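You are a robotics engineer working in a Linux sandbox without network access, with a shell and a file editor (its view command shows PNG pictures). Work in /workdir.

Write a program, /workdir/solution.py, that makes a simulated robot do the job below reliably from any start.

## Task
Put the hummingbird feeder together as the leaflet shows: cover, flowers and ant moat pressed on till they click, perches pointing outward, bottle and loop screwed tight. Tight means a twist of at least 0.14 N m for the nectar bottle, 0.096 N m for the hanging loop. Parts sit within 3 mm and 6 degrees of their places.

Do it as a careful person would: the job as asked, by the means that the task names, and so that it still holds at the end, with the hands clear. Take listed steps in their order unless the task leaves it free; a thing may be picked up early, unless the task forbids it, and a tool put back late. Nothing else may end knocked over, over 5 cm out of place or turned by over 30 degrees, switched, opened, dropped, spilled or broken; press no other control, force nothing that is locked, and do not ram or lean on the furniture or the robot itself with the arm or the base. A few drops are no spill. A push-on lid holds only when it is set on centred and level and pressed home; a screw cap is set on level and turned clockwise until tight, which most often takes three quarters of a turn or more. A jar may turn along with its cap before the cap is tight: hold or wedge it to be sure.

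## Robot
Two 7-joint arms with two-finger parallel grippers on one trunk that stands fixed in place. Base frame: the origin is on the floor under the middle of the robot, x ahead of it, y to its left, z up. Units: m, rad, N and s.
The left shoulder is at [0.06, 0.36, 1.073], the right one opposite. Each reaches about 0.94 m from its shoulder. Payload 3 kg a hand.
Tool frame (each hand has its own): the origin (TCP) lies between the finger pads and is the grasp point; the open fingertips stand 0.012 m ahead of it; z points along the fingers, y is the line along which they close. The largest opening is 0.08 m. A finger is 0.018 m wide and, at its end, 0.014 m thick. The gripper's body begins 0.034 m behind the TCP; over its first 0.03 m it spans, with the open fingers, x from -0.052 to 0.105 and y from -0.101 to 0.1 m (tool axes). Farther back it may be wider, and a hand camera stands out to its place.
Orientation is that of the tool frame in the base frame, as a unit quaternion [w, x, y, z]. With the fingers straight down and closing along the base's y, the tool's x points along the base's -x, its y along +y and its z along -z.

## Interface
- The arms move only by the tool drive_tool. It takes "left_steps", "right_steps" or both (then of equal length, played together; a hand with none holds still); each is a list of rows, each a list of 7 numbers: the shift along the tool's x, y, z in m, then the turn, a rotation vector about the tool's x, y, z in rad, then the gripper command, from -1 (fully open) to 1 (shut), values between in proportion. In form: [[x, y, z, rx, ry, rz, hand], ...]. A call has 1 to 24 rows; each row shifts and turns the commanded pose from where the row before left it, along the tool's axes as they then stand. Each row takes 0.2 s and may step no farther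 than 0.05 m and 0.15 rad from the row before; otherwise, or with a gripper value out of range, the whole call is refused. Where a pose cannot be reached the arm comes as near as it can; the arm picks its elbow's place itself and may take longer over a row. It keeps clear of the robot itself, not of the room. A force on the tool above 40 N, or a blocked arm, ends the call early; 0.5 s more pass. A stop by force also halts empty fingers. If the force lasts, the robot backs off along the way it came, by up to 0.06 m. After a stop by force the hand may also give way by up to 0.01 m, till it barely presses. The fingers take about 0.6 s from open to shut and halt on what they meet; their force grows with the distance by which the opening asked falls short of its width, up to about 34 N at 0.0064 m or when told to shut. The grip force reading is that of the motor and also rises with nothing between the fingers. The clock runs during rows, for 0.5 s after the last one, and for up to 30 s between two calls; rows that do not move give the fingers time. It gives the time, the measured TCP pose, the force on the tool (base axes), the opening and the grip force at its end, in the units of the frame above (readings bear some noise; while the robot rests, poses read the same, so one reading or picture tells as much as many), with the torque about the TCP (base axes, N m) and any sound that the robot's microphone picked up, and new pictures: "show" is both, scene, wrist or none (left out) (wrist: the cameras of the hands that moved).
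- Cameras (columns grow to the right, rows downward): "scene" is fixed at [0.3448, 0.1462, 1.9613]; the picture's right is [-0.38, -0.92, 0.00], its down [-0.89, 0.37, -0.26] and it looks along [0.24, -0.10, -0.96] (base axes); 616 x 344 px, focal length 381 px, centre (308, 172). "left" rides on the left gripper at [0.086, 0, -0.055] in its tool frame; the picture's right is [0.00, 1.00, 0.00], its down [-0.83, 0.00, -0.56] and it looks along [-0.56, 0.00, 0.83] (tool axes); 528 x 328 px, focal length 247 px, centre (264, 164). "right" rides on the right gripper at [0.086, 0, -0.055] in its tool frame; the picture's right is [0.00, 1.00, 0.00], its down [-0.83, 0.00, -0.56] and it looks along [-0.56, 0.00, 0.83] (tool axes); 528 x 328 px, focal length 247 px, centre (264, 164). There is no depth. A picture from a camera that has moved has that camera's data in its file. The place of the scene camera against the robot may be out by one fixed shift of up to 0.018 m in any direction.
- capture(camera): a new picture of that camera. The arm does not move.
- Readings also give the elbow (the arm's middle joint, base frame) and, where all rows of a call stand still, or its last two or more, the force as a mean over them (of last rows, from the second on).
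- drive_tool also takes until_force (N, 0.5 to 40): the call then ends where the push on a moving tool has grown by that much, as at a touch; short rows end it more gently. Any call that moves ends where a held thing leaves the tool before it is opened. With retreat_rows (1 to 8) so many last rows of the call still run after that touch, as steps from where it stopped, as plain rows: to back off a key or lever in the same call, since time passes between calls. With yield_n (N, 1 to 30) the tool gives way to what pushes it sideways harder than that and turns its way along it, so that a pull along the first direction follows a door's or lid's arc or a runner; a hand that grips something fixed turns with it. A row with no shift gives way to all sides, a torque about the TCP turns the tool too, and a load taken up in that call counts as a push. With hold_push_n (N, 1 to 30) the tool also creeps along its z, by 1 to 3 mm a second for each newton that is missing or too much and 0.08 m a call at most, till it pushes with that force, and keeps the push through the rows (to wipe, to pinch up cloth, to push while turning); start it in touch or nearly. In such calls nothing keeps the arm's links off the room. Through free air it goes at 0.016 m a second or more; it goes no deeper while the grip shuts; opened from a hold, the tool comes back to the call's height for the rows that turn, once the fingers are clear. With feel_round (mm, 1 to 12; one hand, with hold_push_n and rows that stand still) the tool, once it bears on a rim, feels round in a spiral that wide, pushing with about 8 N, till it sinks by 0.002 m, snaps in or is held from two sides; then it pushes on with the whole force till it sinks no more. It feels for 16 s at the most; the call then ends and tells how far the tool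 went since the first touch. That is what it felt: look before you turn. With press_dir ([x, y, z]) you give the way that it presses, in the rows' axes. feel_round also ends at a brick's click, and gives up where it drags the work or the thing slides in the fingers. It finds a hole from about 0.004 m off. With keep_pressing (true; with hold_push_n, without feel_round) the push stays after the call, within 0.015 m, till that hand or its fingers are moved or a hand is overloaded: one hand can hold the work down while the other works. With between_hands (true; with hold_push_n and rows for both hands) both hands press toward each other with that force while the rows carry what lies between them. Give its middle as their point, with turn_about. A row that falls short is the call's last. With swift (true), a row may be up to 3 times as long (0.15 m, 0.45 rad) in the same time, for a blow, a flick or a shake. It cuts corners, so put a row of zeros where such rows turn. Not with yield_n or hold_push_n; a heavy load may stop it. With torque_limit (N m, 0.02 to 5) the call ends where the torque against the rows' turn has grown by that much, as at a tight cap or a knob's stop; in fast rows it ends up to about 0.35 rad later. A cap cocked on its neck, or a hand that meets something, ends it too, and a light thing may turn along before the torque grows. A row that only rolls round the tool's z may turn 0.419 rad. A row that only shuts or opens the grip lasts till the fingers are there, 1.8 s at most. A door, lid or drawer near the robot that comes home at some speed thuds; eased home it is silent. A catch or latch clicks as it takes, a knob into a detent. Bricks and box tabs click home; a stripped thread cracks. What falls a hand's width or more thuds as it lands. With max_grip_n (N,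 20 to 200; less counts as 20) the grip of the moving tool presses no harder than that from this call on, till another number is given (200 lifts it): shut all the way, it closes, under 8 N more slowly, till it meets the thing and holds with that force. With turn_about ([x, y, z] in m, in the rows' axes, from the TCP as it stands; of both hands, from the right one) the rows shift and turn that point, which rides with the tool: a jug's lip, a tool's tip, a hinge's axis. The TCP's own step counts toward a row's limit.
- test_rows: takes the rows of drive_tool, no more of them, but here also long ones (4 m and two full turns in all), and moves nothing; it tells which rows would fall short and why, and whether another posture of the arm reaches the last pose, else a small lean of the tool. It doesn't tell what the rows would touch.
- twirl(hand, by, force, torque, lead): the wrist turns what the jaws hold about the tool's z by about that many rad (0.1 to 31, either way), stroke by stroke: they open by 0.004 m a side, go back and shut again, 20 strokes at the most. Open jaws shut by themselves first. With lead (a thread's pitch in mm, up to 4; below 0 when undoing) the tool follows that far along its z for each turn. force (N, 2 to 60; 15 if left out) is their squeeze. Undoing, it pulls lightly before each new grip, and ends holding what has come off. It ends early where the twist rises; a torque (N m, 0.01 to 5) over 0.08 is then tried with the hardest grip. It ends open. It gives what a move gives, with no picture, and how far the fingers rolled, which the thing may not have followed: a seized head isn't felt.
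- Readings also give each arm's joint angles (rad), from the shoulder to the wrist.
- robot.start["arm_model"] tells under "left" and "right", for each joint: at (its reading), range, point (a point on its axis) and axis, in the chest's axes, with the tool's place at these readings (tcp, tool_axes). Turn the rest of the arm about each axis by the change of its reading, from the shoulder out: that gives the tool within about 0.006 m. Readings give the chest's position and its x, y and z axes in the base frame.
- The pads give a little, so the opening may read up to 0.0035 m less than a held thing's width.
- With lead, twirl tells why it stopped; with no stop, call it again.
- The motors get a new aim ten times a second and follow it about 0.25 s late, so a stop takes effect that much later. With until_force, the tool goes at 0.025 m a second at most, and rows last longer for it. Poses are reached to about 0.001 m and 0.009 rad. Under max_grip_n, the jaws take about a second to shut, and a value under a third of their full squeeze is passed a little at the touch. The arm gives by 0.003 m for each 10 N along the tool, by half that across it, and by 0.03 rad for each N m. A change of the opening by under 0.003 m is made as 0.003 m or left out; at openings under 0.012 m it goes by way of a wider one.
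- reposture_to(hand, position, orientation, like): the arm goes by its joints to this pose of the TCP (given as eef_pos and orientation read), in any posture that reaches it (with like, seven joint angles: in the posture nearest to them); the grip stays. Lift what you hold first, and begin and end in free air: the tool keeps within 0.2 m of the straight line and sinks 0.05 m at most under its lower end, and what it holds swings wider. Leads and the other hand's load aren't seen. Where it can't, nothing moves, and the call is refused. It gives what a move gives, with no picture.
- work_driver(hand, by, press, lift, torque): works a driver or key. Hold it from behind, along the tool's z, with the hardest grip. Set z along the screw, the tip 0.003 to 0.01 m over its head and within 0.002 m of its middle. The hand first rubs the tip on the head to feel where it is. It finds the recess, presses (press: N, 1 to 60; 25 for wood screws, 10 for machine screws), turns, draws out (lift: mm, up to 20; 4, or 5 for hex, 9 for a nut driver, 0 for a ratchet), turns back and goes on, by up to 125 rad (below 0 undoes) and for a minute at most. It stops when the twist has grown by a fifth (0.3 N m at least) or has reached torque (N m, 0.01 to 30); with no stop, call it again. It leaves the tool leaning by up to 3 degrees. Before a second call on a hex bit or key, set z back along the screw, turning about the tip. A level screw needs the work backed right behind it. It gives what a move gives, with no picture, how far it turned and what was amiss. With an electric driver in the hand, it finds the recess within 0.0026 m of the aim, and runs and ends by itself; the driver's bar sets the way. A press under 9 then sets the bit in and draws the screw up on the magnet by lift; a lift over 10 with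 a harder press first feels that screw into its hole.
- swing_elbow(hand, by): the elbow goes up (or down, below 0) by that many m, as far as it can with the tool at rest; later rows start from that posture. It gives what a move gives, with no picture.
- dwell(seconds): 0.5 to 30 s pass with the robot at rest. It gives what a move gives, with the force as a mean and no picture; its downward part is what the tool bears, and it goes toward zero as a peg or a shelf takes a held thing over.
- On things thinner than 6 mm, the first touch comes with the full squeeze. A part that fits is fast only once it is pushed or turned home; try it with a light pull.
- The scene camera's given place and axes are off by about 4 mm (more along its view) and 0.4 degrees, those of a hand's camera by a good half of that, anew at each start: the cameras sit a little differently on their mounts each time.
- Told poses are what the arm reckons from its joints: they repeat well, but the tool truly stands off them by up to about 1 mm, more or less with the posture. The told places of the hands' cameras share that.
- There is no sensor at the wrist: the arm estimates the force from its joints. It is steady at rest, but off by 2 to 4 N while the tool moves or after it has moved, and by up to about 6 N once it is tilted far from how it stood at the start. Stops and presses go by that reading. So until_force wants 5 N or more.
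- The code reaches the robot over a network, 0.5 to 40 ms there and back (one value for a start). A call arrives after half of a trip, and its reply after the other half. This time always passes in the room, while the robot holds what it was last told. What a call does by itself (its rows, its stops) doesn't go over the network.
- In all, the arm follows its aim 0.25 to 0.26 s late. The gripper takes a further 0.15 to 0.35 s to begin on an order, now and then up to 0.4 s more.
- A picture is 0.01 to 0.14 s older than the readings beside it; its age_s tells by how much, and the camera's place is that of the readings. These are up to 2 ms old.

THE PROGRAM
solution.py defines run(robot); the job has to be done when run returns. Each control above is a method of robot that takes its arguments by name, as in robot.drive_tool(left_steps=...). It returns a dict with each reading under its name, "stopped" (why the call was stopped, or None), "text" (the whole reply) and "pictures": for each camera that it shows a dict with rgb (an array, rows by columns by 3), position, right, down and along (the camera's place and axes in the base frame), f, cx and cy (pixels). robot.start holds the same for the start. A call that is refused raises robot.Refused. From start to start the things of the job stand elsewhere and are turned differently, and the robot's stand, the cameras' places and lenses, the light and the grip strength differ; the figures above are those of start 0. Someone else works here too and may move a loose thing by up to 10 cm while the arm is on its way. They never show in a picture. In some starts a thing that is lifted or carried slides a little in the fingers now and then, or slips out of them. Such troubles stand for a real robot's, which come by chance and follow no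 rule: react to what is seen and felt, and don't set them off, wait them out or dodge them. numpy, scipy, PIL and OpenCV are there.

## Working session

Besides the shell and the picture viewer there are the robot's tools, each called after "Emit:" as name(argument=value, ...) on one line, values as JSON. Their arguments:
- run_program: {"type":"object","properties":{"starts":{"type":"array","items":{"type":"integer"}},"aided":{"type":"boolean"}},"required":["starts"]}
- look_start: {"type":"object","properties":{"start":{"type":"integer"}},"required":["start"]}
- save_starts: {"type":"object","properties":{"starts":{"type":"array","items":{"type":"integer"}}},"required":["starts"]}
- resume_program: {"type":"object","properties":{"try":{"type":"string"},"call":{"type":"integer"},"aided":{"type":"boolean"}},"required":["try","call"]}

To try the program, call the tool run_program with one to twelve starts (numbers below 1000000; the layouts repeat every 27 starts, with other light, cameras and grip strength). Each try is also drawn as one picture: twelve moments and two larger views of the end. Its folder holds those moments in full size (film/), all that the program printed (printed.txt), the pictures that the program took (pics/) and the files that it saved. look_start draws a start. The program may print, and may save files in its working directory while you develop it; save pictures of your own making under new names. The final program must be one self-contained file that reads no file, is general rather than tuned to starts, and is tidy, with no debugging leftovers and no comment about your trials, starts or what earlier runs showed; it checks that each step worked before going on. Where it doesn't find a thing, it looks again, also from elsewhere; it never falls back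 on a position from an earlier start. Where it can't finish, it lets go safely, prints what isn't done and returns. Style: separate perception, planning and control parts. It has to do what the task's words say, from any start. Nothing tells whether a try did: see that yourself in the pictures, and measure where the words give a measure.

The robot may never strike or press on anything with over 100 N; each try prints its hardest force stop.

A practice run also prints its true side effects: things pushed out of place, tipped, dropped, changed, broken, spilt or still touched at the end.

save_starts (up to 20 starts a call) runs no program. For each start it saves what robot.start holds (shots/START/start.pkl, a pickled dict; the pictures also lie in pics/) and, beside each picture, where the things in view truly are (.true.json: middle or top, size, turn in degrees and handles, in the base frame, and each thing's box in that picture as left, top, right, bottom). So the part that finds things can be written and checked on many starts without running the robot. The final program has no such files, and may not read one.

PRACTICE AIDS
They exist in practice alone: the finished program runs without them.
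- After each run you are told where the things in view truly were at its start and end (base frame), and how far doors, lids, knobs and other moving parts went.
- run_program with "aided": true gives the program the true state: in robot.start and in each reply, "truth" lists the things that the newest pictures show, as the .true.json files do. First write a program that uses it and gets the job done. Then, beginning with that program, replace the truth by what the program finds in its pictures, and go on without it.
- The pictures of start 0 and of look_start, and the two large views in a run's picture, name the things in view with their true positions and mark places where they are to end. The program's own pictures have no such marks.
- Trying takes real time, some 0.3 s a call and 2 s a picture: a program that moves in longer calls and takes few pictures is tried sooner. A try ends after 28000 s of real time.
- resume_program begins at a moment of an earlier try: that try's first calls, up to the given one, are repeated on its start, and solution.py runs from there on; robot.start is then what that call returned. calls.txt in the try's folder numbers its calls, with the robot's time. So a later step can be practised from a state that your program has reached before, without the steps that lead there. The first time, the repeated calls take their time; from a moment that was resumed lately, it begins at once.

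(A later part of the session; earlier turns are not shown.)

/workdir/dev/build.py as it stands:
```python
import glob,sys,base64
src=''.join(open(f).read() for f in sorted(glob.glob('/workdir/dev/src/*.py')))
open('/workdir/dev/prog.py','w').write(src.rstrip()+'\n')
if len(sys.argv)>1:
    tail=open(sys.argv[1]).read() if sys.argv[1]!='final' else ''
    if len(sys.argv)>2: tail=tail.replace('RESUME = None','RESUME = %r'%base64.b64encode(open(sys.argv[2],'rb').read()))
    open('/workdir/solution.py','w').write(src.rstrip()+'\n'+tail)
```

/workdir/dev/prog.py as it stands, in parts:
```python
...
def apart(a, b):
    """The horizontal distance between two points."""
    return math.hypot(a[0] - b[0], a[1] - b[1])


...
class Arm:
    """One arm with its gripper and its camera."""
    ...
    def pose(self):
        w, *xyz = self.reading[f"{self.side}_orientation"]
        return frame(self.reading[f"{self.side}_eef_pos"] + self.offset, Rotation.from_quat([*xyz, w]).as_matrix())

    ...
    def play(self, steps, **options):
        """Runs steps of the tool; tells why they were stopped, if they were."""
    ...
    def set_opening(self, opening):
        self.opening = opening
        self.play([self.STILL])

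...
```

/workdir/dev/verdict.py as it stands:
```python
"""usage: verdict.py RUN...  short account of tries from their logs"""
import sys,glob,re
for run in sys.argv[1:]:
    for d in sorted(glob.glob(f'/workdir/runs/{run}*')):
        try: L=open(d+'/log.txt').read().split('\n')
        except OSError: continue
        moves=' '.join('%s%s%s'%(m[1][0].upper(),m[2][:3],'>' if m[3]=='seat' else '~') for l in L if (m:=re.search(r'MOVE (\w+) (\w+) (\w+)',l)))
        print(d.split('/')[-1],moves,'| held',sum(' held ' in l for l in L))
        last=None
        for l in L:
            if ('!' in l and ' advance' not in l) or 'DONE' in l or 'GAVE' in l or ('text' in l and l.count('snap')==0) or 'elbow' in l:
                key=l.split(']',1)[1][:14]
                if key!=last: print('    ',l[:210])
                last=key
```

Emit:
run_program(starts=[1,3,4,6,7,8,9,11,12,13], aided=true)

```text
start 1: the program ran to its end; ended at 958 s after 556 calls; force stops 0; side effects: feeder cover is still touched; picture: runs/030_start1/film.png
truly, at the start (base frame, m): feeder base middle [0.696, -0.23, 0.898], turned -90.0 degrees; feeder perch middle [0.571, -0.241, 0.893], turned -18.0 degrees; feeder perch middle [0.65, 0.343, 0.893], turned 131.0 degrees; feeder perch middle [0.568, 0.109, 0.893], turned -112.0 degrees; feeder perch middle [0.628, 0.168, 0.893], turned 3.0 degrees; feeder cover middle [0.567, -0.02, 0.898], turned 53.0 degrees; feeder flower middle [0.693, 0.286, 0.892], turned -80.0 degrees; feeder flower middle [0.569, 0.166, 0.892], turned -71.0 degrees; feeder flower middle [0.529, 0.257, 0.892], turned 42.0 degrees; feeder flower middle [0.625, 0.239, 0.892], turned -175.0 degrees; nectar bottle middle [0.838, -0.381, 0.913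], turned -109.0 degrees; ant moat middle [0.838, -0.238, 0.902], turned -53.0 degrees; hanging loop middle [0.684, -0.387, 0.893], turned -174.0 degrees; gift tag drawer middle [0.658, -0.293, 0.754], slid to 0.0 (shut 0.0, open 0.28); feeder leaflet middle [0.82, 0.16, 1.018], turned -90.0 degrees
truly, at the end (base frame, m): feeder base middle [0.696, -0.23, 0.898], turned -90.0 degrees; feeder perch middle [0.571, -0.241, 0.893], turned -18.0 degrees; feeder perch middle [0.65, 0.343, 0.893], turned 131.0 degrees; feeder perch middle [0.568, 0.109, 0.893], turned -112.0 degrees; feeder perch middle [0.628, 0.168, 0.893], turned 3.0 degrees; feeder cover middle [0.421, -0.41, 1.15], turned 46.0 degrees; feeder flower middle [0.693, 0.286, 0.892], turned -80.0 degrees; feeder flower middle [0.569, 0.166, 0.892], turned -71.0 degrees; feeder flower middle [0.529, 0.257, 0.892], turned 42.0 degrees; feeder flower middle [0.625, 0.239, 0.892], turned -175.0 degrees; nectar bottle middle [0.838, -0.381, 0.913], turned -109.0 degrees; ant moat middle [0.838, -0.238, 0.902], turned -53.0 degrees; hanging loop middle [0.684, -0.387, 0.893], turned -174.0 degrees
truly, parts that move: gift tag drawer slides from 0 (shut) to 280 (open) mm: 0 at the start, 0 to 0 on the way, 0 at the end; ribbon drawer slides from 0 (shut) to 280 (open) mm: 0 at the start, 0 to 0 on the way, 0 at the end
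Setback: the cover is not where it was. Looking again.
Setback: the right arm was stopped: stopped in row 1 (right hand): the held thing left the tool; the commanded pose is now the measured one. Looking again.
Setback: not in sight: cover. Looking again.
Setback: not in sight: cover. Looking again.
Setback: not in sight: cover. Looking again.
Setback: not in sight: cover. Looking again.
Setback: not in sight: cover. Looking again.
Setback: not in sight: cover. Looking again.
Setback: not in sight: cover. Looking again.
Setback: not in sight: cover. Looking again.
Setback: not in sight: cover. Looking again.
Setback: not in sight: cover. Looking again.
Setback: not in sight: cover. Looking again.
Setback: not in sight: cover. Looking again.
[554] GAVE UP not in sight: cover

start 3: the program ran to its end; ended at 1188 s after 796 calls; force stops 0; side effects: none; picture: runs/030_start3/film.png
truly, at the start (base frame, m): feeder base middle [0.882, -0.287, 0.898], turned 146.0 degrees; feeder perch middle [0.602, -0.306, 0.893], turned -78.0 degrees; feeder perch middle [0.71, 0.06, 0.893], turned 136.0 degrees; feeder perch middle [0.74, 0.185, 0.893], turned 179.0 degrees; feeder perch middle [0.642, 0.198, 0.893], turned 126.0 degrees; feeder cover middle [0.665, -0.143, 0.898], turned 87.0 degrees; feeder flower middle [0.685, -0.007, 0.892], turned -34.0 degrees; feeder flower middle [0.617, -0.016, 0.892], turned 168.0 degrees; feeder flower middle [0.657, 0.122, 0.892], turned 19.0 degrees; feeder flower middle [0.651, 0.263, 0.892], turned -79.0 degrees; nectar bottle middle [0.817, -0.488, 0.913], turned -95.0 degrees; ant moat middle [0.674, -0.356, 0.902], turned -149.0 degrees; hanging loop middle [0.691, -0.505, 0.893], turned 145.0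 degrees
truly, at the end (base frame, m): feeder base middle [0.753, -0.358, 0.898], turned 124.0 degrees; feeder perch middle [0.705, -0.289, 0.899], turned 124.0 degrees; feeder perch middle [0.823, -0.311, 0.899], turned 36.0 degrees; feeder perch middle [0.801, -0.429, 0.899], turned -56.0 degrees; feeder perch middle [0.683, -0.407, 0.899], turned -140.0 degrees; feeder cover middle [0.753, -0.358, 0.92], turned 34.0 degrees; feeder flower middle [0.792, -0.333, 0.923], turned -36.0 degrees; feeder flower middle [0.714, -0.384, 0.923], turned -179.0 degrees; feeder flower middle [0.727, -0.32, 0.923], turned 107.0 degrees; feeder flower middle [0.779, -0.397, 0.923], turned 107.0 degrees; nectar bottle middle [0.753, -0.358, 0.976], turned -152.0 degrees; ant moat middle [0.753, -0.358, 1.042], turned -102.0 degrees; hanging loop middle [0.753, -0.358, 1.071], turned -35.0 degrees
truly, parts that move: ribbon drawer slides from 0 (shut) to 280 (open) mm: 0 at the start, 0 to 0 on the way, 0 at the end; gift tag drawer slides from 0 (shut) to 280 (open) mm: 0 at the start, 0 to 0 on the way, 0 at the end; balloon drawer slides from 0 (shut) to 280 (open) mm: 0 at the start, 0 to 0 on the way, 0 at the end; streamer drawer slides from 0 (shut) to 280 (open) mm: 0 at the start, 0 to 0 on the way, 0 at the end; candle drawer slides from 0 (shut) to 280 (open) mm: 0 at the start, 0 to 0 on the way, 0 at the end
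Setback: the cover is not where it was. Looking again.
Setback: the fingers missed the base. Looking again.
Setback: the feeder is not where it was. Looking again.
Setback: the loop is not where it was. Looking again.
Setback: the loop is not seen in its place. Looking again.
Setback: the loop is not where it was. Looking again.
[796] DONE setbacks 6 t1835

start 4: the program ran to its end; ended at 856 s after 561 calls; force stops 0; side effects: none; picture: runs/030_start4/film.png
truly, at the start (base frame, m): feeder base middle [0.947, -0.182, 0.898], turned -153.0 degrees; feeder perch middle [0.762, 0.234, 0.893], turned -46.0 degrees; feeder perch middle [0.766, 0.423, 0.893], turned 102.0 degrees; feeder perch middle [0.748, 0.356, 0.893], turned -11.0 degrees; feeder perch middle [0.659, 0.435, 0.893], turned -70.0 degrees; feeder cover middle [0.715, 0.07, 0.898], turned -64.0 degrees; feeder flower middle [0.645, 0.195, 0.892], turned 130.0 degrees; feeder flower middle [0.702, 0.187, 0.892], turned -121.0 degrees; feeder flower middle [0.671, 0.275, 0.892], turned 170.0 degrees; feeder flower middle [0.657, 0.321, 0.892], turned 88.0 degrees; nectar bottle middle [0.837, -0.369, 0.913], turned 170.0 degrees; ant moat middle [0.707, -0.133, 0.902], turned -5.0 degrees; hanging loop middle [0.798, -0.116, 0.893], turned -90.0 degrees; feeder leaflet middle [0.92, 0.26, 1.018], turned -90.0 degrees
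truly, at the end (base frame, m): feeder base middle [0.706, 0.016, 0.898], turned -178.0 degrees; feeder perch middle [0.791, 0.019, 0.899], turned 2.0 degrees; feeder perch middle [0.703, 0.1, 0.899], turned 92.0 degrees; feeder perch middle [0.709, -0.069, 0.899], turned -89.0 degrees; feeder perch middle [0.622, 0.014, 0.899], turned -179.0 degrees; feeder cover middle [0.706, 0.016, 0.92], turned -87.0 degrees; feeder flower middle [0.709, -0.03, 0.923], turned 162.0 degrees; feeder flower middle [0.704, 0.063, 0.923], turned -52.0 degrees; feeder flower middle [0.66, 0.013, 0.923], turned 91.0 degrees; feeder flower middle [0.753, 0.019, 0.923], turned 21.0 degrees; nectar bottle middle [0.837, -0.369, 0.913], turned 170.0 degrees; ant moat middle [0.707, -0.133, 0.902], turned -5.0 degrees; hanging loop middle [0.798, -0.116, 0.893], turned -90.0 degrees
truly, parts that move: ribbon drawer slides from 0 (shut) to 280 (open) mm: 0 at the start, 0 to 0 on the way, 0 at the end; gift tag drawer slides from 0 (shut) to 280 (open) mm: 0 at the start, 0 to 0 on the way, 0 at the end; streamer drawer slides from 0 (shut) to 280 (open) mm: 0 at the start, 0 to 0 on the way, 0 at the end; balloon drawer slides from 0 (shut) to 280 (open) mm: 0 at the start, 0 to 0 on the way, 0 at the end
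Setback: no arm can get the bottle to its place. Looking again.
Setback: no arm can get the bottle to its place. Looking again.
Setback: no arm can get the bottle to its place. Looking again.
Setback: no arm can get the bottle to its place. Looking again.
Setback: no arm can get the bottle to its place. Looking again.
Setback: no arm can get the bottle to its place. Looking again.
Setback: no arm can get the bottle to its place. Looking again.
Setback: no arm can get the bottle to its place. Looking again.
Setback: no arm can get the bottle to its place. Looking again.
Setback: no arm can get the bottle to its place. Looking again.
Setback: no arm can get the bottle to its place. Looking again.
Setback: no arm can get the bottle to its place. Looking again.
Setback: no arm can get the bottle to its place. Looking again.
Setback: no arm can get the bottle to its place. Looking again.
[559] GAVE UP no arm can get the bottle to its place

start 6: the program ran to its end; ended at 1349 s after 856 calls; force stops 2, the hardest at 157 N; side effects: none; picture: runs/030_start6/film.png
truly, at the start (base frame, m): feeder base middle [0.706, -0.239, 0.898], turned -169.0 degrees; feeder perch middle [0.87, -0.139, 0.893], turned 43.0 degrees; feeder perch middle [0.687, 0.241, 0.893], turned -173.0 degrees; feeder perch middle [0.623, 0.25, 0.893], turned -89.0 degrees; feeder perch middle [0.659, 0.073, 0.893], turned -127.0 degrees; feeder cover middle [0.624, -0.035, 0.898], turned 86.0 degrees; feeder flower middle [0.543, 0.358, 0.892], turned -7.0 degrees; feeder flower middle [0.677, 0.134, 0.892], turned 107.0 degrees; feeder flower middle [0.641, 0.337, 0.892], turned -158.0 degrees; feeder flower middle [0.541, 0.147, 0.892], turned 86.0 degrees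; nectar bottle middle [0.813, -0.389, 0.913], turned -8.0 degrees; ant moat middle [0.707, -0.481, 0.902], turned 44.0 degrees; hanging loop middle [0.566, -0.266, 0.893], turned -45.0 degrees; feeder leaflet middle [0.82, 0.16, 1.018], turned -90.0 degrees; ribbon drawer middle [0.658, 0.153, 0.754], slid to 0.0 (shut 0.0, open 0.28)
truly, at the end (base frame, m): feeder base middle [0.638, -0.068, 0.898], turned 144.0 degrees; feeder perch middle [0.569, -0.019, 0.899], turned 147.0 degrees; feeder perch middle [0.687, 0.001, 0.899], turned 56.0 degrees; feeder perch middle [0.589, -0.138, 0.899], turned -121.0 degrees; feeder perch middle [0.706, -0.117, 0.899], turned -38.0 degrees; feeder cover middle [0.638, -0.068, 0.92], turned 51.0 degrees; feeder flower middle [0.602, -0.039, 0.923], turned -92.0 degrees; feeder flower middle [0.667, -0.032, 0.923], turned -19.0 degrees; feeder flower middle [0.609, -0.104, 0.923], turned 122.0 degrees; feeder flower middle [0.674, -0.097, 0.923], turned -21.0 degrees; nectar bottle middle [0.638, -0.068, 0.976], turned 156.0 degrees; ant moat middle [0.638, -0.068, 1.042], turned 50.0 degrees; hanging loop middle [0.638, -0.068, 1.071], turned 180.0 degrees
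truly, parts that move: ribbon drawer slides from 0 (shut) to 280 (open) mm: 0 at the start, 0 to 0 on the way, 0 at the end; gift tag drawer slides from 0 (shut) to 280 (open) mm: 0 at the start, 0 to 0 on the way, 0 at the end; streamer drawer slides from 0 (shut) to 280 (open) mm: 0 at the start, 0 to 0 on the way, 0 at the end; balloon drawer slides from 0 (shut) to 280 (open) mm: 0 at the start, 0 to 0 on the way, 0 at the end
Setback: the flower has shifted between the fingers. Looking again.
Setback: the feeder is not where it was. Looking again.
Setback: the feeder is not where it was. Looking again.
Setback: the feeder is not where it was. Looking again.
Setback: the feeder is not where it was. Looking again.
Setback: the moat is not where it was. Looking again.
Setback: the moat is not where it was. Looking again.
Setback: the moat is not where it was. Looking again.
Setback: the right arm was stopped: stopped in row 5 (right hand): the held thing left the tool; the commanded pose is now the measured one. Looking again.
[856] DONE setbacks 9 t2220

start 7: the program ran to its end; ended at 954 s after 630 calls; force stops 0; side effects: none; picture: runs/030_start7/film.png
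truly, at the start (base frame, m): feeder base middle [0.647, -0.28, 0.898], turned -110.0 degrees; feeder perch middle [0.674, 0.043, 0.893], turned 75.0 degrees; feeder perch middle [0.666, 0.202, 0.893], turned -106.0 degrees; feeder perch middle [0.62, 0.309, 0.893], turned 110.0 degrees; feeder perch middle [0.635, 0.386, 0.893], turned 134.0 degrees; feeder cover middle [0.621, -0.08, 0.898], turned -108.0 degrees; feeder flower middle [0.617, 0.104, 0.892], turned -89.0 degrees; feeder flower middle [0.556, 0.103, 0.892], turned -69.0 degrees; feeder flower middle [0.558, 0.242, 0.892], turned 45.0 degrees; feeder flower middle [0.56, 0.309, 0.892], turned 35.0 degrees; nectar bottle middle [0.829, -0.165, 0.913], turned -130.0 degrees; ant moat middle [0.872, -0.393, 0.902], turned 60.0 degrees; hanging loop middle [0.796, -0.264, 0.893], turned -171.0 degrees; feeder leaflet middle [0.82, 0.21, 1.018], turned -90.0 degrees; gift tag drawer middle [0.658, -0.243, 0.754], slid to 0.0 (shut 0.0, open 0.28); ribbon drawer middle [0.658, 0.203, 0.754], slid to 0.0 (shut 0.0, open 0.28)
truly, at the end (base frame, m): feeder base middle [0.596, -0.151, 0.898], turned 60.0 degrees; feeder perch middle [0.554, -0.225, 0.899], turned -119.0 degrees; feeder perch middle [0.67, -0.192, 0.899], turned -29.0 degrees; feeder perch middle [0.637, -0.077, 0.899], turned 62.0 degrees; feeder perch middle [0.521, -0.11, 0.899], turned 155.0 degrees; feeder cover middle [0.596, -0.151, 0.92], turned 61.0 degrees; feeder flower middle [0.618, -0.11, 0.923], turned -118.0 degrees; feeder flower middle [0.573, -0.191, 0.923], turned 25.0 degrees; feeder flower middle [0.636, -0.174, 0.923], turned 169.0 degrees; feeder flower middle [0.555, -0.128, 0.923], turned 99.0 degrees; nectar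 bottle middle [0.596, -0.151, 0.976], turned 89.0 degrees; ant moat middle [0.596, -0.151, 1.042], turned -6.0 degrees; hanging loop middle [0.596, -0.151, 1.071], turned 179.0 degrees
truly, parts that move: gift tag drawer slides from 0 (shut) to 280 (open) mm: 0 at the start, 0 to 0 on the way, 0 at the end; ribbon drawer slides from 0 (shut) to 280 (open) mm: 0 at the start, 0 to 0 on the way, 0 at the end; streamer drawer slides from 0 (shut) to 280 (open) mm: 0 at the start, 0 to 0 on the way, 0 at the end; balloon drawer slides from 0 (shut) to 280 (open) mm: 0 at the start, 0 to 0 on the way, 0 at the end
Setback: the feeder is not where it was. Looking again.
[630] DONE setbacks 1 t1492

start 8: the program ran to its end; ended at 69 s after 37 calls; force stops 0; side effects: none; picture: runs/030_start8/film.png
truly, at the start (base frame, m): feeder base middle [0.729, -0.16, 0.898], turned -96.0 degrees; feeder perch middle [0.599, 0.153, 0.893], turned -79.0 degrees; feeder perch middle [0.589, 0.241, 0.893], turned -167.0 degrees; feeder perch middle [0.601, 0.33, 0.893], turned 84.0 degrees; feeder perch middle [0.567, 0.404, 0.893], turned -111.0 degrees; feeder cover middle [0.578, 0.02, 0.898], turned 81.0 degrees; feeder flower middle [0.543, 0.129, 0.892], turned 5.0 degrees; feeder flower middle [0.508, 0.18, 0.892], turned 60.0 degrees; feeder flower middle [0.496, 0.328, 0.892], turned -79.0 degrees; feeder flower middle [0.632, 0.395, 0.892], turned 84.0 degrees; nectar bottle middle [0.838, -0.412, 0.913], turned -124.0 degrees; ant moat middle [0.491, -0.105, 0.902], turned 154.0 degrees; hanging loop middle [0.538, -0.404, 0.893], turned 88.0 degrees; feeder leaflet middle [0.77, 0.21, 1.018], turned -90.0 degrees; gift tag drawer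 middle [0.608, -0.243, 0.754], slid to 0.0 (shut 0.0, open 0.28); ribbon drawer middle [0.608, 0.203, 0.754], slid to 0.0 (shut 0.0, open 0.28)
truly, at the end (base frame, m): feeder base middle [0.729, -0.16, 0.898], turned -96.0 degrees; feeder perch middle [0.599, 0.153, 0.893], turned -79.0 degrees; feeder perch middle [0.589, 0.241, 0.893], turned -167.0 degrees; feeder perch middle [0.601, 0.33, 0.893], turned 84.0 degrees; feeder perch middle [0.567, 0.404, 0.893], turned -111.0 degrees; feeder cover middle [0.578, 0.02, 0.898], turned 81.0 degrees; feeder flower middle [0.543, 0.129, 0.892], turned 5.0 degrees; feeder flower middle [0.508, 0.18, 0.892], turned 60.0 degrees; feeder flower middle [0.496, 0.328, 0.892], turned -79.0 degrees; feeder flower middle [0.632, 0.395, 0.892], turned 84.0 degrees; nectar bottle middle [0.838, -0.412, 0.913], turned -124.0 degrees; ant moat middle [0.491, -0.105, 0.902], turned 154.0 degrees; hanging loop middle [0.538, -0.404, 0.893], turned 88.0 degrees; feeder leaflet middle [0.77, 0.21, 1.018], turned -90.0 degrees
truly, parts that move: gift tag drawer slides from 0 (shut) to 280 (open) mm: 0 at the start, 0 to 0 on the way, 0 at the end; ribbon drawer slides from 0 (shut) to 280 (open) mm: 0 at the start, 0 to 0 on the way, 0 at the end
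[35] GAVE UP not in sight: base, bottle

start 9: the program ran to its end; ended at 921 s after 616 calls; force stops 1, the hardest at 40 N; side effects: none; picture: runs/030_start9/film.png
truly, at the start (base frame, m): feeder base middle [0.652, -0.174, 0.898], turned 3.0 degrees; feeder perch middle [0.671, 0.136, 0.893], turned 3.0 degrees; feeder perch middle [0.845, -0.146, 0.893], turned -176.0 degrees; feeder perch middle [0.669, 0.274, 0.893], turned 178.0 degrees; feeder perch middle [0.677, 0.354, 0.893], turned 129.0 degrees; feeder cover middle [0.612, 0.023, 0.898], turned 172.0 degrees; feeder flower middle [0.645, 0.2, 0.892], turned -73.0 degrees; feeder flower middle [0.565, 0.134, 0.892], turned -54.0 degrees; feeder flower middle [0.61, 0.312, 0.892], turned 159.0 degrees; feeder flower middle [0.547, 0.289, 0.892], turned 41.0 degrees; nectar bottle middle [0.628, -0.436, 0.913], turned 21.0 degrees; ant moat middle [0.861, -0.372, 0.902], turned 25.0 degrees; hanging loop middle [0.792, -0.289, 0.893], turned 64.0 degrees; feeder leaflet middle [0.82, 0.16, 1.018], turned -90.0 degrees
truly, at the end (base frame, m): feeder base middle [0.603, -0.058, 0.898], turned -26.0 degrees; feeder perch middle [0.527, -0.021, 0.899], turned 156.0 degrees; feeder perch middle [0.566, -0.134, 0.899], turned -115.0 degrees; feeder perch middle [0.64, 0.018, 0.899], turned 64.0 degrees; feeder perch middle [0.679, -0.095, 0.899], turned -26.0 degrees; feeder cover middle [0.603, -0.058, 0.92], turned 155.0 degrees; feeder flower middle [0.623, -0.016, 0.923], turned -150.0 degrees; feeder flower middle [0.561, -0.038, 0.923], turned -78.0 degrees; feeder flower middle [0.583, -0.1, 0.923], turned -152.0 degrees; feeder flower middle [0.645, -0.078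, 0.923], turned -78.0 degrees; nectar bottle middle [0.603, -0.058, 0.976], turned -100.0 degrees; ant moat middle [0.603, -0.058, 1.042], turned 96.0 degrees; hanging loop middle [0.603, -0.058, 1.071], turned 177.0 degrees
truly, parts that move: ribbon drawer slides from 0 (shut) to 280 (open) mm: 0 at the start, 0 to 0 on the way, 0 at the end; gift tag drawer slides from 0 (shut) to 280 (open) mm: 0 at the start, 0 to 0 on the way, 0 at the end; balloon drawer slides from 0 (shut) to 280 (open) mm: 0 at the start, 0 to 0 on the way, 0 at the end; streamer drawer slides from 0 (shut) to 280 (open) mm: 0 at the start, 0 to 0 on the way, 0 at the end
Setback: the perch is not seen in its place. Looking again.
Setback: the perch is not where it was. Looking again.
[616] DONE setbacks 2 t1483

start 11: the program ran to its end; ended at 955 s after 636 calls; force stops 0; side effects: none; picture: runs/030_start11/film.png
truly, at the start (base frame, m): feeder base middle [0.743, -0.271, 0.898], turned -160.0 degrees; feeder perch middle [0.739, 0.113, 0.893], turned 177.0 degrees; feeder perch middle [0.74, 0.175, 0.893], turned -176.0 degrees; feeder perch middle [0.678, 0.154, 0.893], turned -167.0 degrees; feeder perch middle [0.713, 0.246, 0.893], turned -78.0 degrees; feeder cover middle [0.722, -0.04, 0.898], turned -72.0 degrees; feeder flower middle [0.794, 0.122, 0.892], turned 17.0 degrees; feeder flower middle [0.779, 0.303, 0.892], turned -81.0 degrees; feeder flower middle [0.643, 0.264, 0.892], turned 55.0 degrees; feeder flower middle [0.685, 0.336, 0.892], turned -22.0 degrees; nectar bottle middle [0.963, -0.176, 0.913], turned -109.0 degrees; ant moat middle [0.844, -0.433, 0.902], turned 81.0 degrees; hanging loop middle [0.908, -0.329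, 0.893], turned 13.0 degrees; feeder leaflet middle [0.92, 0.16, 1.018], turned -90.0 degrees; ribbon drawer middle [0.758, 0.153, 0.754], slid to 0.0 (shut 0.0, open 0.28)
truly, at the end (base frame, m): feeder base middle [0.717, 0.013, 0.898], turned -28.0 degrees; feeder perch middle [0.678, -0.063, 0.899], turned -116.0 degrees; feeder perch middle [0.755, 0.088, 0.899], turned 63.0 degrees; feeder perch middle [0.641, 0.052, 0.899], turned 152.0 degrees; feeder perch middle [0.792, -0.026, 0.899], turned -26.0 degrees; feeder cover middle [0.717, 0.013, 0.92], turned -117.0 degrees; feeder flower middle [0.758, -0.008, 0.923], turned -28.0 degrees; feeder flower middle [0.696, -0.029, 0.923], turned -169.0 degrees; feeder flower middle [0.675, 0.034, 0.923], turned -27.0 degrees; feeder flower middle [0.738, 0.054, 0.923], turned -28.0 degrees; nectar bottle middle [0.717, 0.013, 0.976], turned -128.0 degrees; ant moat middle [0.717, 0.013, 1.042], turned 132.0 degrees; hanging loop middle [0.717, 0.013, 1.071], turned -42.0 degrees
truly, parts that move: ribbon drawer slides from 0 (shut) to 280 (open) mm: 0 at the start, 0 to 0 on the way, 0 at the end; gift tag drawer slides from 0 (shut) to 280 (open) mm: 0 at the start, 0 to 0 on the way, 0 at the end; balloon drawer slides from 0 (shut) to 280 (open) mm: 0 at the start, 0 to 0 on the way, 0 at the end; streamer drawer slides from 0 (shut) to 280 (open) mm: 0 at the start, 0 to 0 on the way, 0 at the end
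Setback: the cover is not where it was. Looking again.
Setback: the bottle is not where it was. Looking again.
Setback: the loop is not where it was. Looking again.
[636] DONE setbacks 3 t1504

start 12: the program ran to its end; ended at 866 s after 555 calls; force stops 1, the hardest at 40 N; side effects: none; picture: runs/030_start12/film.png
truly, at the start (base frame, m): feeder base middle [0.655, -0.288, 0.898], turned 91.0 degrees; feeder perch middle [0.637, 0.087, 0.893], turned -99.0 degrees; feeder perch middle [0.81, -0.238, 0.893], turned 159.0 degrees; feeder perch middle [0.617, 0.186, 0.893], turned -93.0 degrees; feeder perch middle [0.617, 0.31, 0.893], turned -30.0 degrees; feeder cover middle [0.548, -0.024, 0.898], turned 87.0 degrees; feeder flower middle [0.554, 0.101, 0.892], turned -107.0 degrees; feeder flower middle [0.542, 0.159, 0.892], turned -60.0 degrees; feeder flower middle [0.603, 0.245, 0.892], turned -170.0 degrees; feeder flower middle [0.547, 0.24, 0.892], turned 121.0 degrees; nectar bottle middle [0.774, -0.459, 0.913], turned 144.0 degrees; ant moat middle [0.625, -0.461, 0.902], turned -24.0 degrees; hanging loop middle [0.522, -0.231, 0.893], turned -32.0 degrees; feeder leaflet middle [0.77, 0.16, 1.018], turned -90.0 degrees; ribbon drawer middle [0.608, 0.153, 0.754], slid to 0.0 (shut 0.0, open 0.28); gift tag drawer middle [0.608, -0.293, 0.754], slid to 0.0 (shut 0.0, open 0.28)
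truly, at the end (base frame, m): feeder base middle [0.56, -0.103, 0.898], turned 158.0 degrees; feeder perch middle [0.638, -0.135, 0.899], turned -27.0 degrees; feeder perch middle [0.529, -0.181, 0.899], turned -112.0 degrees; feeder perch middle [0.482, -0.071, 0.899], turned 159.0 degrees; feeder cover middle [0.56, -0.103, 0.92], turned 158.0 degrees; feeder flower middle [0.578, -0.059, 0.923], turned -128.0 degrees; feeder flower middle [0.604, -0.12, 0.923], turned 89.0 degrees; feeder flower middle [0.517, -0.085, 0.923], turned 159.0 degrees; feeder flower middle [0.543, -0.146, 0.923], turned 156.0 degrees; nectar bottle middle [0.56, -0.103, 0.976], turned -111.0 degrees; ant moat middle [0.56, -0.103, 1.042], turned 33.0 degrees; hanging loop middle [0.56, -0.103, 1.071], turned 177.0 degrees
truly, parts that move: ribbon drawer slides from 0 (shut) to 280 (open) mm: 0 at the start, 0 to 0 on the way, 0 at the end; gift tag drawer slides from 0 (shut) to 280 (open) mm: 0 at the start, 0 to 0 on the way, 0 at the end; streamer drawer slides from 0 (shut) to 280 (open) mm: 0 at the start, 0 to 0 on the way, 0 at the end; balloon drawer slides from 0 (shut) to 280 (open) mm: 0 at the start, 0 to 0 on the way, 0 at the end
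[555] DONE setbacks 0 t1354

start 13: the program ran to its end; ended at 853 s after 534 calls; force stops 0; side effects: none; picture: runs/030_start13/film.png
truly, at the start (base frame, m): feeder base middle [0.844, -0.333, 0.898], turned 171.0 degrees; feeder perch middle [0.636, 0.142, 0.893], turned -105.0 degrees; feeder perch middle [0.694, 0.108, 0.893], turned -176.0 degrees; feeder perch middle [0.661, 0.256, 0.893], turned 23.0 degrees; feeder perch middle [0.701, 0.172, 0.893], turned -3.0 degrees; feeder cover middle [0.636, -0.208, 0.898], turned -148.0 degrees; feeder flower middle [0.671, 0.024, 0.892], turned -88.0 degrees; feeder flower middle [0.827, -0.21, 0.892], turned -83.0 degrees; feeder flower middle [0.649, -0.035, 0.892], turned 5.0 degrees; feeder flower middle [0.599, 0.084, 0.892], turned 44.0 degrees; nectar bottle middle [0.933, -0.5, 0.913], turned -142.0 degrees; ant moat middle [0.674, -0.366, 0.902], turned 88.0 degrees; hanging loop middle [0.789, -0.507, 0.893], turned -110.0 degrees; feeder leaflet middle [0.87, 0.06, 1.018], turned -90.0 degrees; ribbon drawer middle [0.708, 0.053, 0.754], slid to 0.0 (shut 0.0, open 0.28)
truly, at the end (base frame, m): feeder base middle [0.658, -0.545, 0.898], turned 159.0 degrees; feeder perch middle [0.578, -0.516, 0.899], turned 161.0 degrees; feeder perch middle [0.628, -0.625, 0.899], turned -110.0 degrees; feeder perch middle [0.737, -0.575, 0.899], turned -20.0 degrees; feeder perch middle [0.688, -0.466, 0.899], turned 70.0 degrees; feeder cover middle [0.658, -0.545, 0.92], turned 160.0 degrees; feeder flower middle [0.674, -0.502, 0.923], turned -1.0 degrees; feeder flower middle [0.701, -0.562, 0.923], turned -146.0 degrees; feeder flower middle [0.642, -0.589, 0.923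], turned 70.0 degrees; feeder flower middle [0.614, -0.529, 0.923], turned 67.0 degrees; nectar bottle middle [0.658, -0.545, 0.976], turned 44.0 degrees; ant moat middle [0.658, -0.545, 1.042], turned -62.0 degrees; hanging loop middle [0.658, -0.545, 1.071], turned -43.0 degrees
truly, parts that move: ribbon drawer slides from 0 (shut) to 280 (open) mm: 0 at the start, 0 to 0 on the way, 0 at the end; gift tag drawer slides from 0 (shut) to 280 (open) mm: 0 at the start, 0 to 0 on the way, 0 at the end; streamer drawer slides from 0 (shut) to 280 (open) mm: 0 at the start, 0 to 0 on the way, 0 at the end; balloon drawer slides from 0 (shut) to 280 (open) mm: 0 at the start, 0 to 0 on the way, 0 at the end
[534] DONE setbacks 0 t1379
```

```bash
cd /workdir/dev; python verdict.py 030 | grep -v "elbow off" | grep -v "carry_out" | cut -c1-190
```

```text
030_start1 Rcov~ Rcov~ Rcov~ Rcov~ | held 3
     [36]   ! measure the cover is not where it was 0.03/265
     [68]    text ['stopped in row 1 (right hand): the held thing left the tool; the commanded pose is now the measured one']
     [91]   ! take_stock not in sight: cover, bottle 0.32/175 0.24/140 0.18/196
     [110]   ! take_stock not in sight: cover 0.20/187 0.37/144 0.16/174
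     [129]   ! take_stock not in sight: cover, bottle 0.21/139 0.20/122 0.18/194
     [147]   ! take_stock not in sight: cover 0.22/188 0.33/142 0.14/175
     [166]   ! take_stock not in sight: cover, bottle 0.24/140 0.17/121 0.19/194
     [184]   ! take_stock not in sight: cover 0.29/188 0.40/143 0.16/172
     [203]   ! take_stock not in sight: perch, cover, bottle 0.26/141 0.20/121 0.19/194
     [221]   ! take_stock not in sight: cover 0.19/187 0.39/144 0.14/177
     [240]   ! take_stock not in sight: perch, cover, bottle 0.24/174 0.20/121 0.20/194
     [258]   ! take_stock not in sight: cover 0.24/187 0.40/144 0.14/176
     [277]   ! take_stock not in sight: cover, bottle 0.34/174 0.19/122 0.19/194
     [295]   ! take_stock not in sight: cover 0.28/186 0.36/144 0.12/179
     [314]   ! take_stock not in sight: cover, bottle 0.34/173 0.17/121 0.21/194
     [332]   ! take_stock not in sight: cover 0.22/187 0.37/145 0.23/174
     [351]   ! take_stock not in sight: cover, bottle 0.30/175 0.18/121 0.18/194
     [369]   ! take_stock not in sight: cover 0.23/186 0.38/144 0.19/176
     [388]   ! take_stock not in sight: cover, bottle 0.15/194 0.36/174 0.19/194
     [406]   ! take_stock not in sight: cover 0.23/188 0.39/145 0.13/178
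     [425]   ! take_stock not in sight: cover, bottle 0.15/195 0.25/174 0.20/194
     [443]   ! take_stock not in sight: cover 0.26/188 0.40/146 0.13/175
     [462]   ! take_stock not in sight: cover, bottle 0.30/174 0.17/122 0.21/194
     [480]   ! take_stock not in sight: cover 0.20/187 0.40/143 0.14/179
     [499]   ! take_stock not in sight: cover, bottle 0.34/175 0.20/121 0.19/194
     [517]   ! take_stock not in sight: cover 0.21/189 0.36/142 0.13/179
     [536]   ! take_stock not in sight: cover, bottle 0.28/174 0.19/121 0.17/194
     [554]   ! take_stock not in sight: cover 0.27/188 0.37/143 0.10/176
     [554] GAVE UP not in sight: cover
030_start11 Rper~ Rper~ Rcov~ Rbas> Rper> Lper> Lper> Lper> Lper> Rcov> Rcov> Rcov> Lflo> Lflo> Lflo> Lflo> Rbot~ Rbot> Rbot> Rmoa> Rloo~ Lloo> | held 17
     [192]   ! measure the cover is not where it was 0.04/255
     [341]   ! measure the bottle is not where it was 0.40/291
     [381]    text ['the right tool went since the first touch: [0.0002, 0.0015, -0.0079]', 'stopped in row 2 (right hand): it sank and bears again, or is held from two sides; the commanded 
     [471]    text ['the right tool went since the first touch: [-0.0029, 0.0027, -0.0088]', 'stopped in row 2 (right hand): it sank and bears again, or is held from two sides; the commanded
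     [496]   ! measure the loop is not where it was 0.19/165 0.29/192
     [537]    text ['the left tool went since the first touch: [0.0024, 0.0001, -0.0067]', 'stopped in row 2 (left hand): it sank and bears again, or is held from two sides; the commanded po
     [636] DONE setbacks 3 t1504
030_start12 Rcov~ Rcov~ Rbas> Rper> Lper> Lper> Lper~ Lper> Rper~ Rper> Rcov> Lflo> Lflo> Lflo> Lflo> Rbot> Rbot> Rmoa> Rloo> | held 13
     [60]    text ['stopped in row 1 (right hand): the force on the tool passed its limit at 40 N (the readings are from after the stop); the commanded pose is now the measured one']
     [555] DONE setbacks 0 t1354
030_start13 Rbas> Rbas> Rper> Rper> Rper> Lper~ Rper> Rcov> Rflo> Rflo> Rflo> Rflo> Rbot~ Rbot> Rbot> Rmoa> Rloo~ Rloo~ Rloo> | held 13
     [225]    text ['the right tool went since the first touch: [-0.0028, -0.0011, 0.0]']
     [395]    text ['the right tool went since the first touch: [-0.0008, 0.0003, -0.0081]', 'stopped in row 2 (right hand): it sank and bears again, or is held from two sides; the commanded
     [534] DONE setbacks 0 t1379
030_start3 Rmoa~ Rcov~ Rcov~ Rmoa~ Rbas> Rbas> Rper> Rper> Lper~ Rper> Lper~ Rper> Rcov> Rflo> Rflo> Rflo> Lflo~ Rflo> Rbot> Rbot> Rmoa> Rloo> Rloo~ Rloo> Rloo~ Rloo> | held 17
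     [31]   ! calibrate the cover is not where it was 0.17/1636
     [166]    text ['the right tool went since the first touch: [-0.0021, -0.001, -0.0121]', 'stopped in row 2 (right hand): it sank and bears again, or is held from two sides; the commanded
     [496]   ! measure_feeder the feeder is not where it was 0.21/437
     [576]   ! measure the loop is not where it was 0.34/212 0.22/262
     [615]    text ['the right tool went since the first touch: [-0.0012, -0.0045, -0.004]', 'stopped in row 2 (right hand): the held thing left the tool; the commanded pose is now the measu
     [619]   ! confirm the loop is not seen in its place 0.08/225
     [658]   ! measure the loop is not where it was 0.30/135 0.19/254
     [698]    text ['the right tool went since the first touch: [0.0014, -0.0013, -0.0062]', 'stopped in row 2 (right hand): it sank and bears again, or is held from two sides; the commanded
     [796] DONE setbacks 6 t1835
030_start4 Rcov~ Rcov~ Rbas> Lper> Lper> Lper> Lper> Lper~ Lper> Rcov> Lflo> Lflo> Lflo> Lflo> | held 10
     [98]    text ['the left tool went since the first touch: [-0.0006, 0.0012, -0.0118]', 'stopped in row 2 (left hand): it sank and bears again, or is held from two sides; the commanded po
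     [559] GAVE UP no arm can get the bottle to its place
030_start6 Rcov~ Rcov~ Rbas> Lper> Lper> Lper> Lper~ Lper> Rper~ Rper~ Rper> Rcov> Lflo> Lflo> Lflo> Lflo> Lflo> Rbot> Rbot> Rmoa> Rmoa> Rmoa> Rmoa> Rmoa> Rloo> | held 19
     [126]    text ['the left tool went since the first touch: [0.0014, 0.0015, -0.0119]', 'stopped in row 2 (left hand): it sank and bears again, or is held from two sides; the commanded po
     [139]    text ['stopped in row 1 (left hand): the force on the tool passed its limit at 157 N (the readings are from after the stop); the commanded pose is now the measured one']
     [275]    text ['the left tool went since the first touch: [-0.0001, 0.0029, -0.0004]']
     [329]    text ['stopped in row 6 (left hand): the force on the tool passed its limit at 41 N (the readings are from after the stop); the commanded pose is now the measured one']
     [333]   ! check_load the flower has shifted between the fingers 0.10/98 0.04/96 0.09/99
     [375]    text ['the left tool went since the first touch: [-0.0031, -0.001, -0.0006]']
     [409]    text ['the right tool went since the first touch: [-0.0003, 0.0031, -0.0001]']
     [477]   ! measure_feeder the feeder is not where it was 0.26/457
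     [619]   ! measure the moat is not where it was 0.43/170
     [641]   ! measure the moat is not where it was 0.40/169
     [663]   ! measure the moat is not where it was 0.42/168
     [694]    text ['stopped in row 5 (right hand): the held thing left the tool; the commanded pose is now the measured one']
     [856] DONE setbacks 9 t2220
030_start7 Rcov~ Rcov~ Rbas> Lper> Lper> Lper> Lper> Lper~ Rper> Lper~ Rper> Rcov> Rflo> Rflo> Lflo> Lflo> Rbot> Rbot> Rbot~ Rbot> Rmoa> Rloo~ Rloo> | held 17
     [96]   ! measure_feeder the feeder is not where it was 0.00/230
     [158]    text ['the left tool went since the first touch: [-0.0013, 0.0016, -0.012]', 'stopped in row 2 (left hand): it sank and bears again, or is held from two sides; the commanded po
     [242]    text ['the right tool went since the first touch: [-0.0011, -0.0011, -0.012]', 'stopped in row 2 (right hand): it sank and bears again, or is held from two sides; the commanded
     [630] DONE setbacks 1 t1492
030_start8  | held 0
     [17]   ! take_stock not in sight: base, flower, bottle, loop 0.29/198 0.21/219 0.19/205
     [35] GAVE UP not in sight: base, bottle
030_start9 Rcov~ Rcov~ Rbas> Lper> Lper> Lper> Lper> Lper~ Lper> Rper~ Rper> Rcov> Lflo> Lflo> Lflo> Lflo> Rbot> Rbot> Rmoa> Rloo~ Rloo> | held 14
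     [33]   ! measure the cover is not where it was 0.42/252
     [60]    text ['stopped in row 1 (right hand): the force on the tool passed its limit at 40 N (the readings are from after the stop); the commanded pose is now the measured one']
     [129]   ! confirm the perch is not seen in its place 0.30/125
     [154]   ! measure the perch is not where it was 0.92/166
     [474]    text ['the right tool went since the first touch: [0.0002, 0.0011, -0.0087]', 'stopped in row 2 (right hand): it sank and bears again, or is held from two sides; the commanded 
     [616] DONE setbacks 2 t1483
```

```bash
cd /workdir/dev; cat > lg.py <<'EOF'
import sys,re
run,a,b=sys.argv[1],int(sys.argv[2]),int(sys.argv[3])
for l in open(f'/workdir/runs/{run}/log.txt'):
    n=int(l[1:l.index(']')])
    if a<=n<=b and 'advance' not in l: print(re.sub(r' +',' ',l.rstrip())[:170])
EOF
python lg.py 030_start6 125 150; sed -n 130,141p ../runs/030_start6/calls.txt | tr '\n' ';'; echo; python lg.py 030_start6 314 335; echo; python lg.py 030_start12 45 70; sed -n 50,62p ../runs/030_start12/calls.txt | tr '\n' ';'; echo; python lg.py 030_start9 50 70; echo; python lg.py 030_start1 30 70
```

```text
[125] press 9 12.9 False
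[126] text ['the left tool went since the first touch: [0.0014, 0.0015, -0.0119]', 'stopped in row 2 (left hand): it sank and bears again, or is held from two sides; the 
[126] search z 0.9042 False
[127] press 9 1.1 False
[131] feeder base turn 0.8 [ 0.607 -0.0631 0.884 ] err [ 0. 0.9 -1.1] yaw -0.3 tilt 0/0 0.87/205
[131] confirm err [ 0.9 0.5 -0.7] yaw -0.3 tilt 0/0 rel -0.1 0.87/123
[131] MOVE left perch lay cost 0.8 [0.66 0.075] -> [0.619 0.196] pitch 14 t360
[133] measure perch err [ 0.7 0.5 -0.7] yaw 0.6 tilt 0/0 0.93/169
[139] text ['stopped in row 1 (left hand): the force on the tool passed its limit at 157 N (the readings are from after the stop); the commanded pose is now the measured 
[150] measure perch err [ 0.5 1.2 -0.7] yaw -0.1 tilt 0/0 0.85/189
[150] MOVE left perch seat cost 0.6 [0.629 0.194] -> [0.61 0.011] pitch 0 t403
130 204.7 s drive_tool;131 204.7 s capture;132 207.5 s drive_tool;133 207.5 s capture;134 208.6 s drive_tool;135 209.3 s drive_tool;136 210.1 s drive_tool;137 210.8 s drive_tool;138 213.1 s drive_tool;139 214.3 s drive_tool;140 215.1 s drive_tool;141 220.5 s drive_tool;
[319] held [ 0.7 0.3 -0.1] [-0.2 -0.2 -1.4] w 0.0253 err [ 1.4 0.3 -1.4] yaw 0.5 tilt 0/1 0.91/102
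[319] feeder cover turn -0.1 [ 0.6155 -0.0652 0.906 ] err [1.5 1.8 0. ] yaw -0.0 tilt 0/0 0.75/398
[324] press 6 5.8 False
[325] press 9 5.8 False
[326] text ['the left tool went since the first touch: [-0.0012, -0.0028, -0.0055]']
[326] search z 0.9338 False
[327] press 14 1.7 False
[328] press 21 1.3 False
[329] text ['stopped in row 6 (left hand): the force on the tool passed its limit at 41 N (the readings are from after the stop); the commanded pose is now the measured o
[329] press 28 1.4 False
[330] press 34 1.4 False
[333] ! check_load the flower has shifted between the fingers 0.10/98 0.04/96 0.09/99
[333] ! carry_out the flower has shifted between the fingers

[52] measure cover err [ 0.2 -1.4 2. ] yaw -0.2 tilt 0/0 1.00/239
[52] MOVE right base seat cost 0.0 [ 0.655 -0.295] -> [ 0.556 -0.089] pitch 0 t192
[54] measure base err [-0.1 -0.1 0.9] yaw 0.1 tilt 0/0 0.78/340
[60] text ['stopped in row 1 (right hand): the force on the tool passed its limit at 40 N (the readings are from after the stop); the commanded pose is now the measured o
[70] feeder base turn -3.9 [ 0.5521 -0.0904 0.886 ] err [-0.9 -1.4 0.9] yaw 0.2 tilt 0/0 0.87/345
[70] confirm err [-0.9 -1.4 0.9] yaw 0.2 tilt 0/0 rel 0.0 0.92/343
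[70] MOVE right perch seat cost 0.9 [ 0.813 -0.239] -> [ 0.547 -0.164] pitch 0 t226
50 93.3 s drive_tool;51 94.2 s drive_tool;52 94.2 s capture;53 99.5 s drive_tool;54 99.5 s capture;55 100.8 s drive_tool;56 101.5 s drive_tool;57 102.2 s drive_tool;58 103.0 s drive_tool;59 105.3 s drive_tool;60 106.4 s drive_tool;61 107.2 s drive_tool;62 110.5 s drive_tool;
[52] measure cover err [-0.3 0.3 4. ] yaw 0.2 tilt 0/0 1.00/239
[52] MOVE right base seat cost 0.0 [ 0.654 -0.172] -> [ 0.602 -0.066] pitch 0 t188
[54] measure base err [0.6 0.9 2.9] yaw 0.4 tilt 0/0 0.98/350
[60] text ['stopped in row 1 (right hand): the force on the tool passed its limit at 40 N (the readings are from after the stop); the commanded pose is now the measured o
[70] feeder base turn -3.1 [ 0.5989 -0.0657 0.888 ] err [-0.1 1.3 2.9] yaw -0.3 tilt 0/0 0.91/349
[70] confirm err [-0.1 1.3 2.9] yaw -0.3 tilt 0/0 rel 0.0 0.91/350
[70] MOVE left perch seat cost 0.6 [0.669 0.275] -> [0.603 0.008] pitch 0 t217

[33] measure cover err [-20.6 60.6 0. ] yaw -0.1 tilt 0/0 1.00/259
[33] calib right True [ 0.8 0.3 -1.4] [ 1.2 -4. -1.4] top 0.8851 0.74/1816
[33] MOVE right cover lay cost 0.0 [ 0.567 -0.02 ] -> [ 0.587 -0.355] pitch 0 t122
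[36] ! measure the cover is not where it was 0.03/265
[36] ! carry_out the cover is not where it was
[56] stock top 0.884 bas[ 0.7 -0.23] per[0.63 0.17] per[0.65 0.34] per[ 0.57 -0.24] per[0.57 0.11] cov[ 0.59 -0.08] flo[0.63 0.24] flo[0.69 0.29] flo[0.57 0.17] flo[0.53 
[56] MOVE right cover lay cost 0.0 [ 0.586 -0.077] -> [ 0.587 -0.355] pitch 0 t160
[58] measure cover err [-0.6 0.3 0. ] yaw 0.4 tilt 0/0 1.00/300
[58] MOVE right cover lay cost 0.0 [ 0.587 -0.081] -> [ 0.587 -0.355] pitch 0 t168
[60] measure cover err [-0.9 0.2 0. ] yaw 0.1 tilt 0/0 1.00/300
[68] text ['stopped in row 1 (right hand): the held thing left the tool; the commanded pose is now the measured one']
[68] ! carry_out the right arm was stopped: stopped in row 1 (right hand): the held thing left the tool; the commanded pose is now the measured one
```

```bash
cd /workdir/dev; cat > x4.py <<'EOF'


def run(robot):
    side = min(('left', 'right'), key=lambda h: robot.start[h + '_eef_pos'][2])
    arm = Arm(robot, side); arm.opening = arm.width
    def show(tag):
        r = robot.capture(camera=side); name = 'perch' if arm.width > 0.012 and side == 'left' else 'base'
        T = sorted((t for t in r['truth']), key=lambda t: apart(t['centre'], arm.pose[:3, 3]))[:1]
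        print(tag, 'w %.4f' % arm.width, arm.pose[:3, 3].round(4), 'F', arm.reading[side + '_wrist_force'], arm.reading['stopped'], [(t['name'], t['centre'], t['tilt'], t['yaw']) for t in T])
    print(arm.pose.round(3)); show('start')
    while arm.opening > 0.004:
        arm.opening = max(arm.opening - 0.0035, 0); arm.play([Arm.STILL] * 3); show('%.4f' % arm.opening)
    arm.set_opening(0); show('shut')
EOF
python build.py x4.py
```

```text
(no output)
```

Emit:
resume_program(try="030_start6", call=138, aided=true)

```text
start 6: the program ran to its end; ended at 221 s after 15 calls; force stops 0; side effects: feeder perch4 is still touched; picture: runs/031_start6/film.png
truly, at the start (base frame, m): feeder base middle [0.706, -0.239, 0.898], turned -169.0 degrees; feeder perch middle [0.87, -0.139, 0.893], turned 43.0 degrees; feeder perch middle [0.687, 0.241, 0.893], turned -173.0 degrees; feeder perch middle [0.623, 0.25, 0.893], turned -89.0 degrees; feeder perch middle [0.659, 0.073, 0.893], turned -127.0 degrees; feeder cover middle [0.624, -0.035, 0.898], turned 86.0 degrees; feeder flower middle [0.543, 0.358, 0.892], turned -7.0 degrees; feeder flower middle [0.677, 0.134, 0.892], turned 107.0 degrees; feeder flower middle [0.641, 0.337, 0.892], turned -158.0 degrees; feeder flower middle [0.541, 0.147, 0.892], turned 86.0 degrees; nectar bottle middle [0.813, -0.389, 0.913], turned -8.0 degrees; ant moat middle [0.707, -0.481, 0.902], turned 44.0 degrees; hanging loop middle [0.566, -0.266, 0.893], turned -45.0 degrees; feeder leaflet middle [0.82, 0.16, 1.018], turned -90.0 degrees; ribbon drawer middle [0.658, 0.153, 0.754], slid to 0.0 (shut 0.0, open 0.28)
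truly, at the end (base frame, m): feeder base middle [0.607, -0.064, 0.898], turned -92.0 degrees; feeder perch middle [0.87, -0.139, 0.893], turned 43.0 degrees; feeder perch middle [0.522, -0.06, 0.899], turned 178.0 degrees; feeder perch middle [0.691, -0.067, 0.899], turned -2.0 degrees; feeder perch middle [0.659, 0.072, 0.896], turned -128.0 degrees; feeder cover middle [0.622, -0.391, 0.898], turned 90.0 degrees; feeder flower middle [0.543, 0.358, 0.892], turned -7.0 degrees; feeder flower middle [0.677, 0.134, 0.892], turned 107.0 degrees; feeder flower middle [0.641, 0.337, 0.892], turned -158.0 degrees; feeder flower middle [0.541, 0.147, 0.892], turned 86.0 degrees; nectar bottle middle [0.813, -0.389, 0.913], turned -8.0 degrees; ant moat middle [0.707, -0.481, 0.902], turned 44.0 degrees; hanging loop middle [0.566, -0.266, 0.893], turned -45.0 degrees; ribbon drawer middle [0.658, 0.153, 0.754], slid to 0.0 (shut 0.0, open 0.28); feeder leaflet middle [0.82, 0.16, 1.018], turned -90.0 degrees; balloon drawer middle [0.658, 0.153, 0.602], slid to 0.0 (shut 0.0, open 0.28)
truly, parts that move: ribbon drawer slides from 0 (shut) to 280 (open) mm: 0 at the start, 0 to 0 on the way, 0 at the end; gift tag drawer slides from 0 (shut) to 280 (open) mm: 0 at the start, 0 to 0 on the way, 0 at the end; streamer drawer slides from 0 (shut) to 280 (open) mm: 0 at the start, 0 to 0 on the way, 0 at the end; balloon drawer slides from 0 (shut) to 280 (open) mm: 0 at the start, 0 to 0 on the way, 0 at the end
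[[-0.594 -0.781  0.192  0.665]
 [-0.804  0.577 -0.143  0.083]
 [ 0.001 -0.24  -0.971  0.903]
 [ 0.     0.     0.     1.   ]]
start w 0.0246 [0.6646 0.0826 0.903 ] F [1.2, 1.2, -0.2] None [('feeder perch', [0.659, 0.073, 0.893], 0, -127.0)]
0.0211 w 0.0208 [0.6646 0.0826 0.903 ] F [1.3, 1.1, -0.2] None [('feeder perch', [0.659, 0.073, 0.893], 0, -127.0)]
0.0176 w 0.0176 [0.6646 0.0826 0.903 ] F [1.2, 1.0, -0.1] None [('feeder perch', [0.659, 0.073, 0.893], 0, -127.0)]
0.0141 w 0.0141 [0.6647 0.0825 0.9034] F [1.2, 1.4, 1.5] None [('feeder perch', [0.659, 0.072, 0.896], 15, -128.0)]
0.0106 w 0.0138 [0.6646 0.0826 0.9034] F [1.0, 1.6, 0.2] None [('feeder perch', [0.659, 0.072, 0.896], 15, -128.0)]
0.0071 w 0.0134 [0.6646 0.0826 0.9034] F [1.1, 1.6, 0.0] None [('feeder perch', [0.659, 0.072, 0.896], 15, -128.0)]
0.0036 w 0.0134 [0.6646 0.0826 0.9034] F [1.0, 1.7, 0.0] None [('feeder perch', [0.659, 0.072, 0.896], 15, -128.0)]
shut w 0.0134 [0.6646 0.0826 0.9034] F [1.0, 1.7, -0.1] None [('feeder perch', [0.659, 0.072, 0.896], 15, -128.0)]
```

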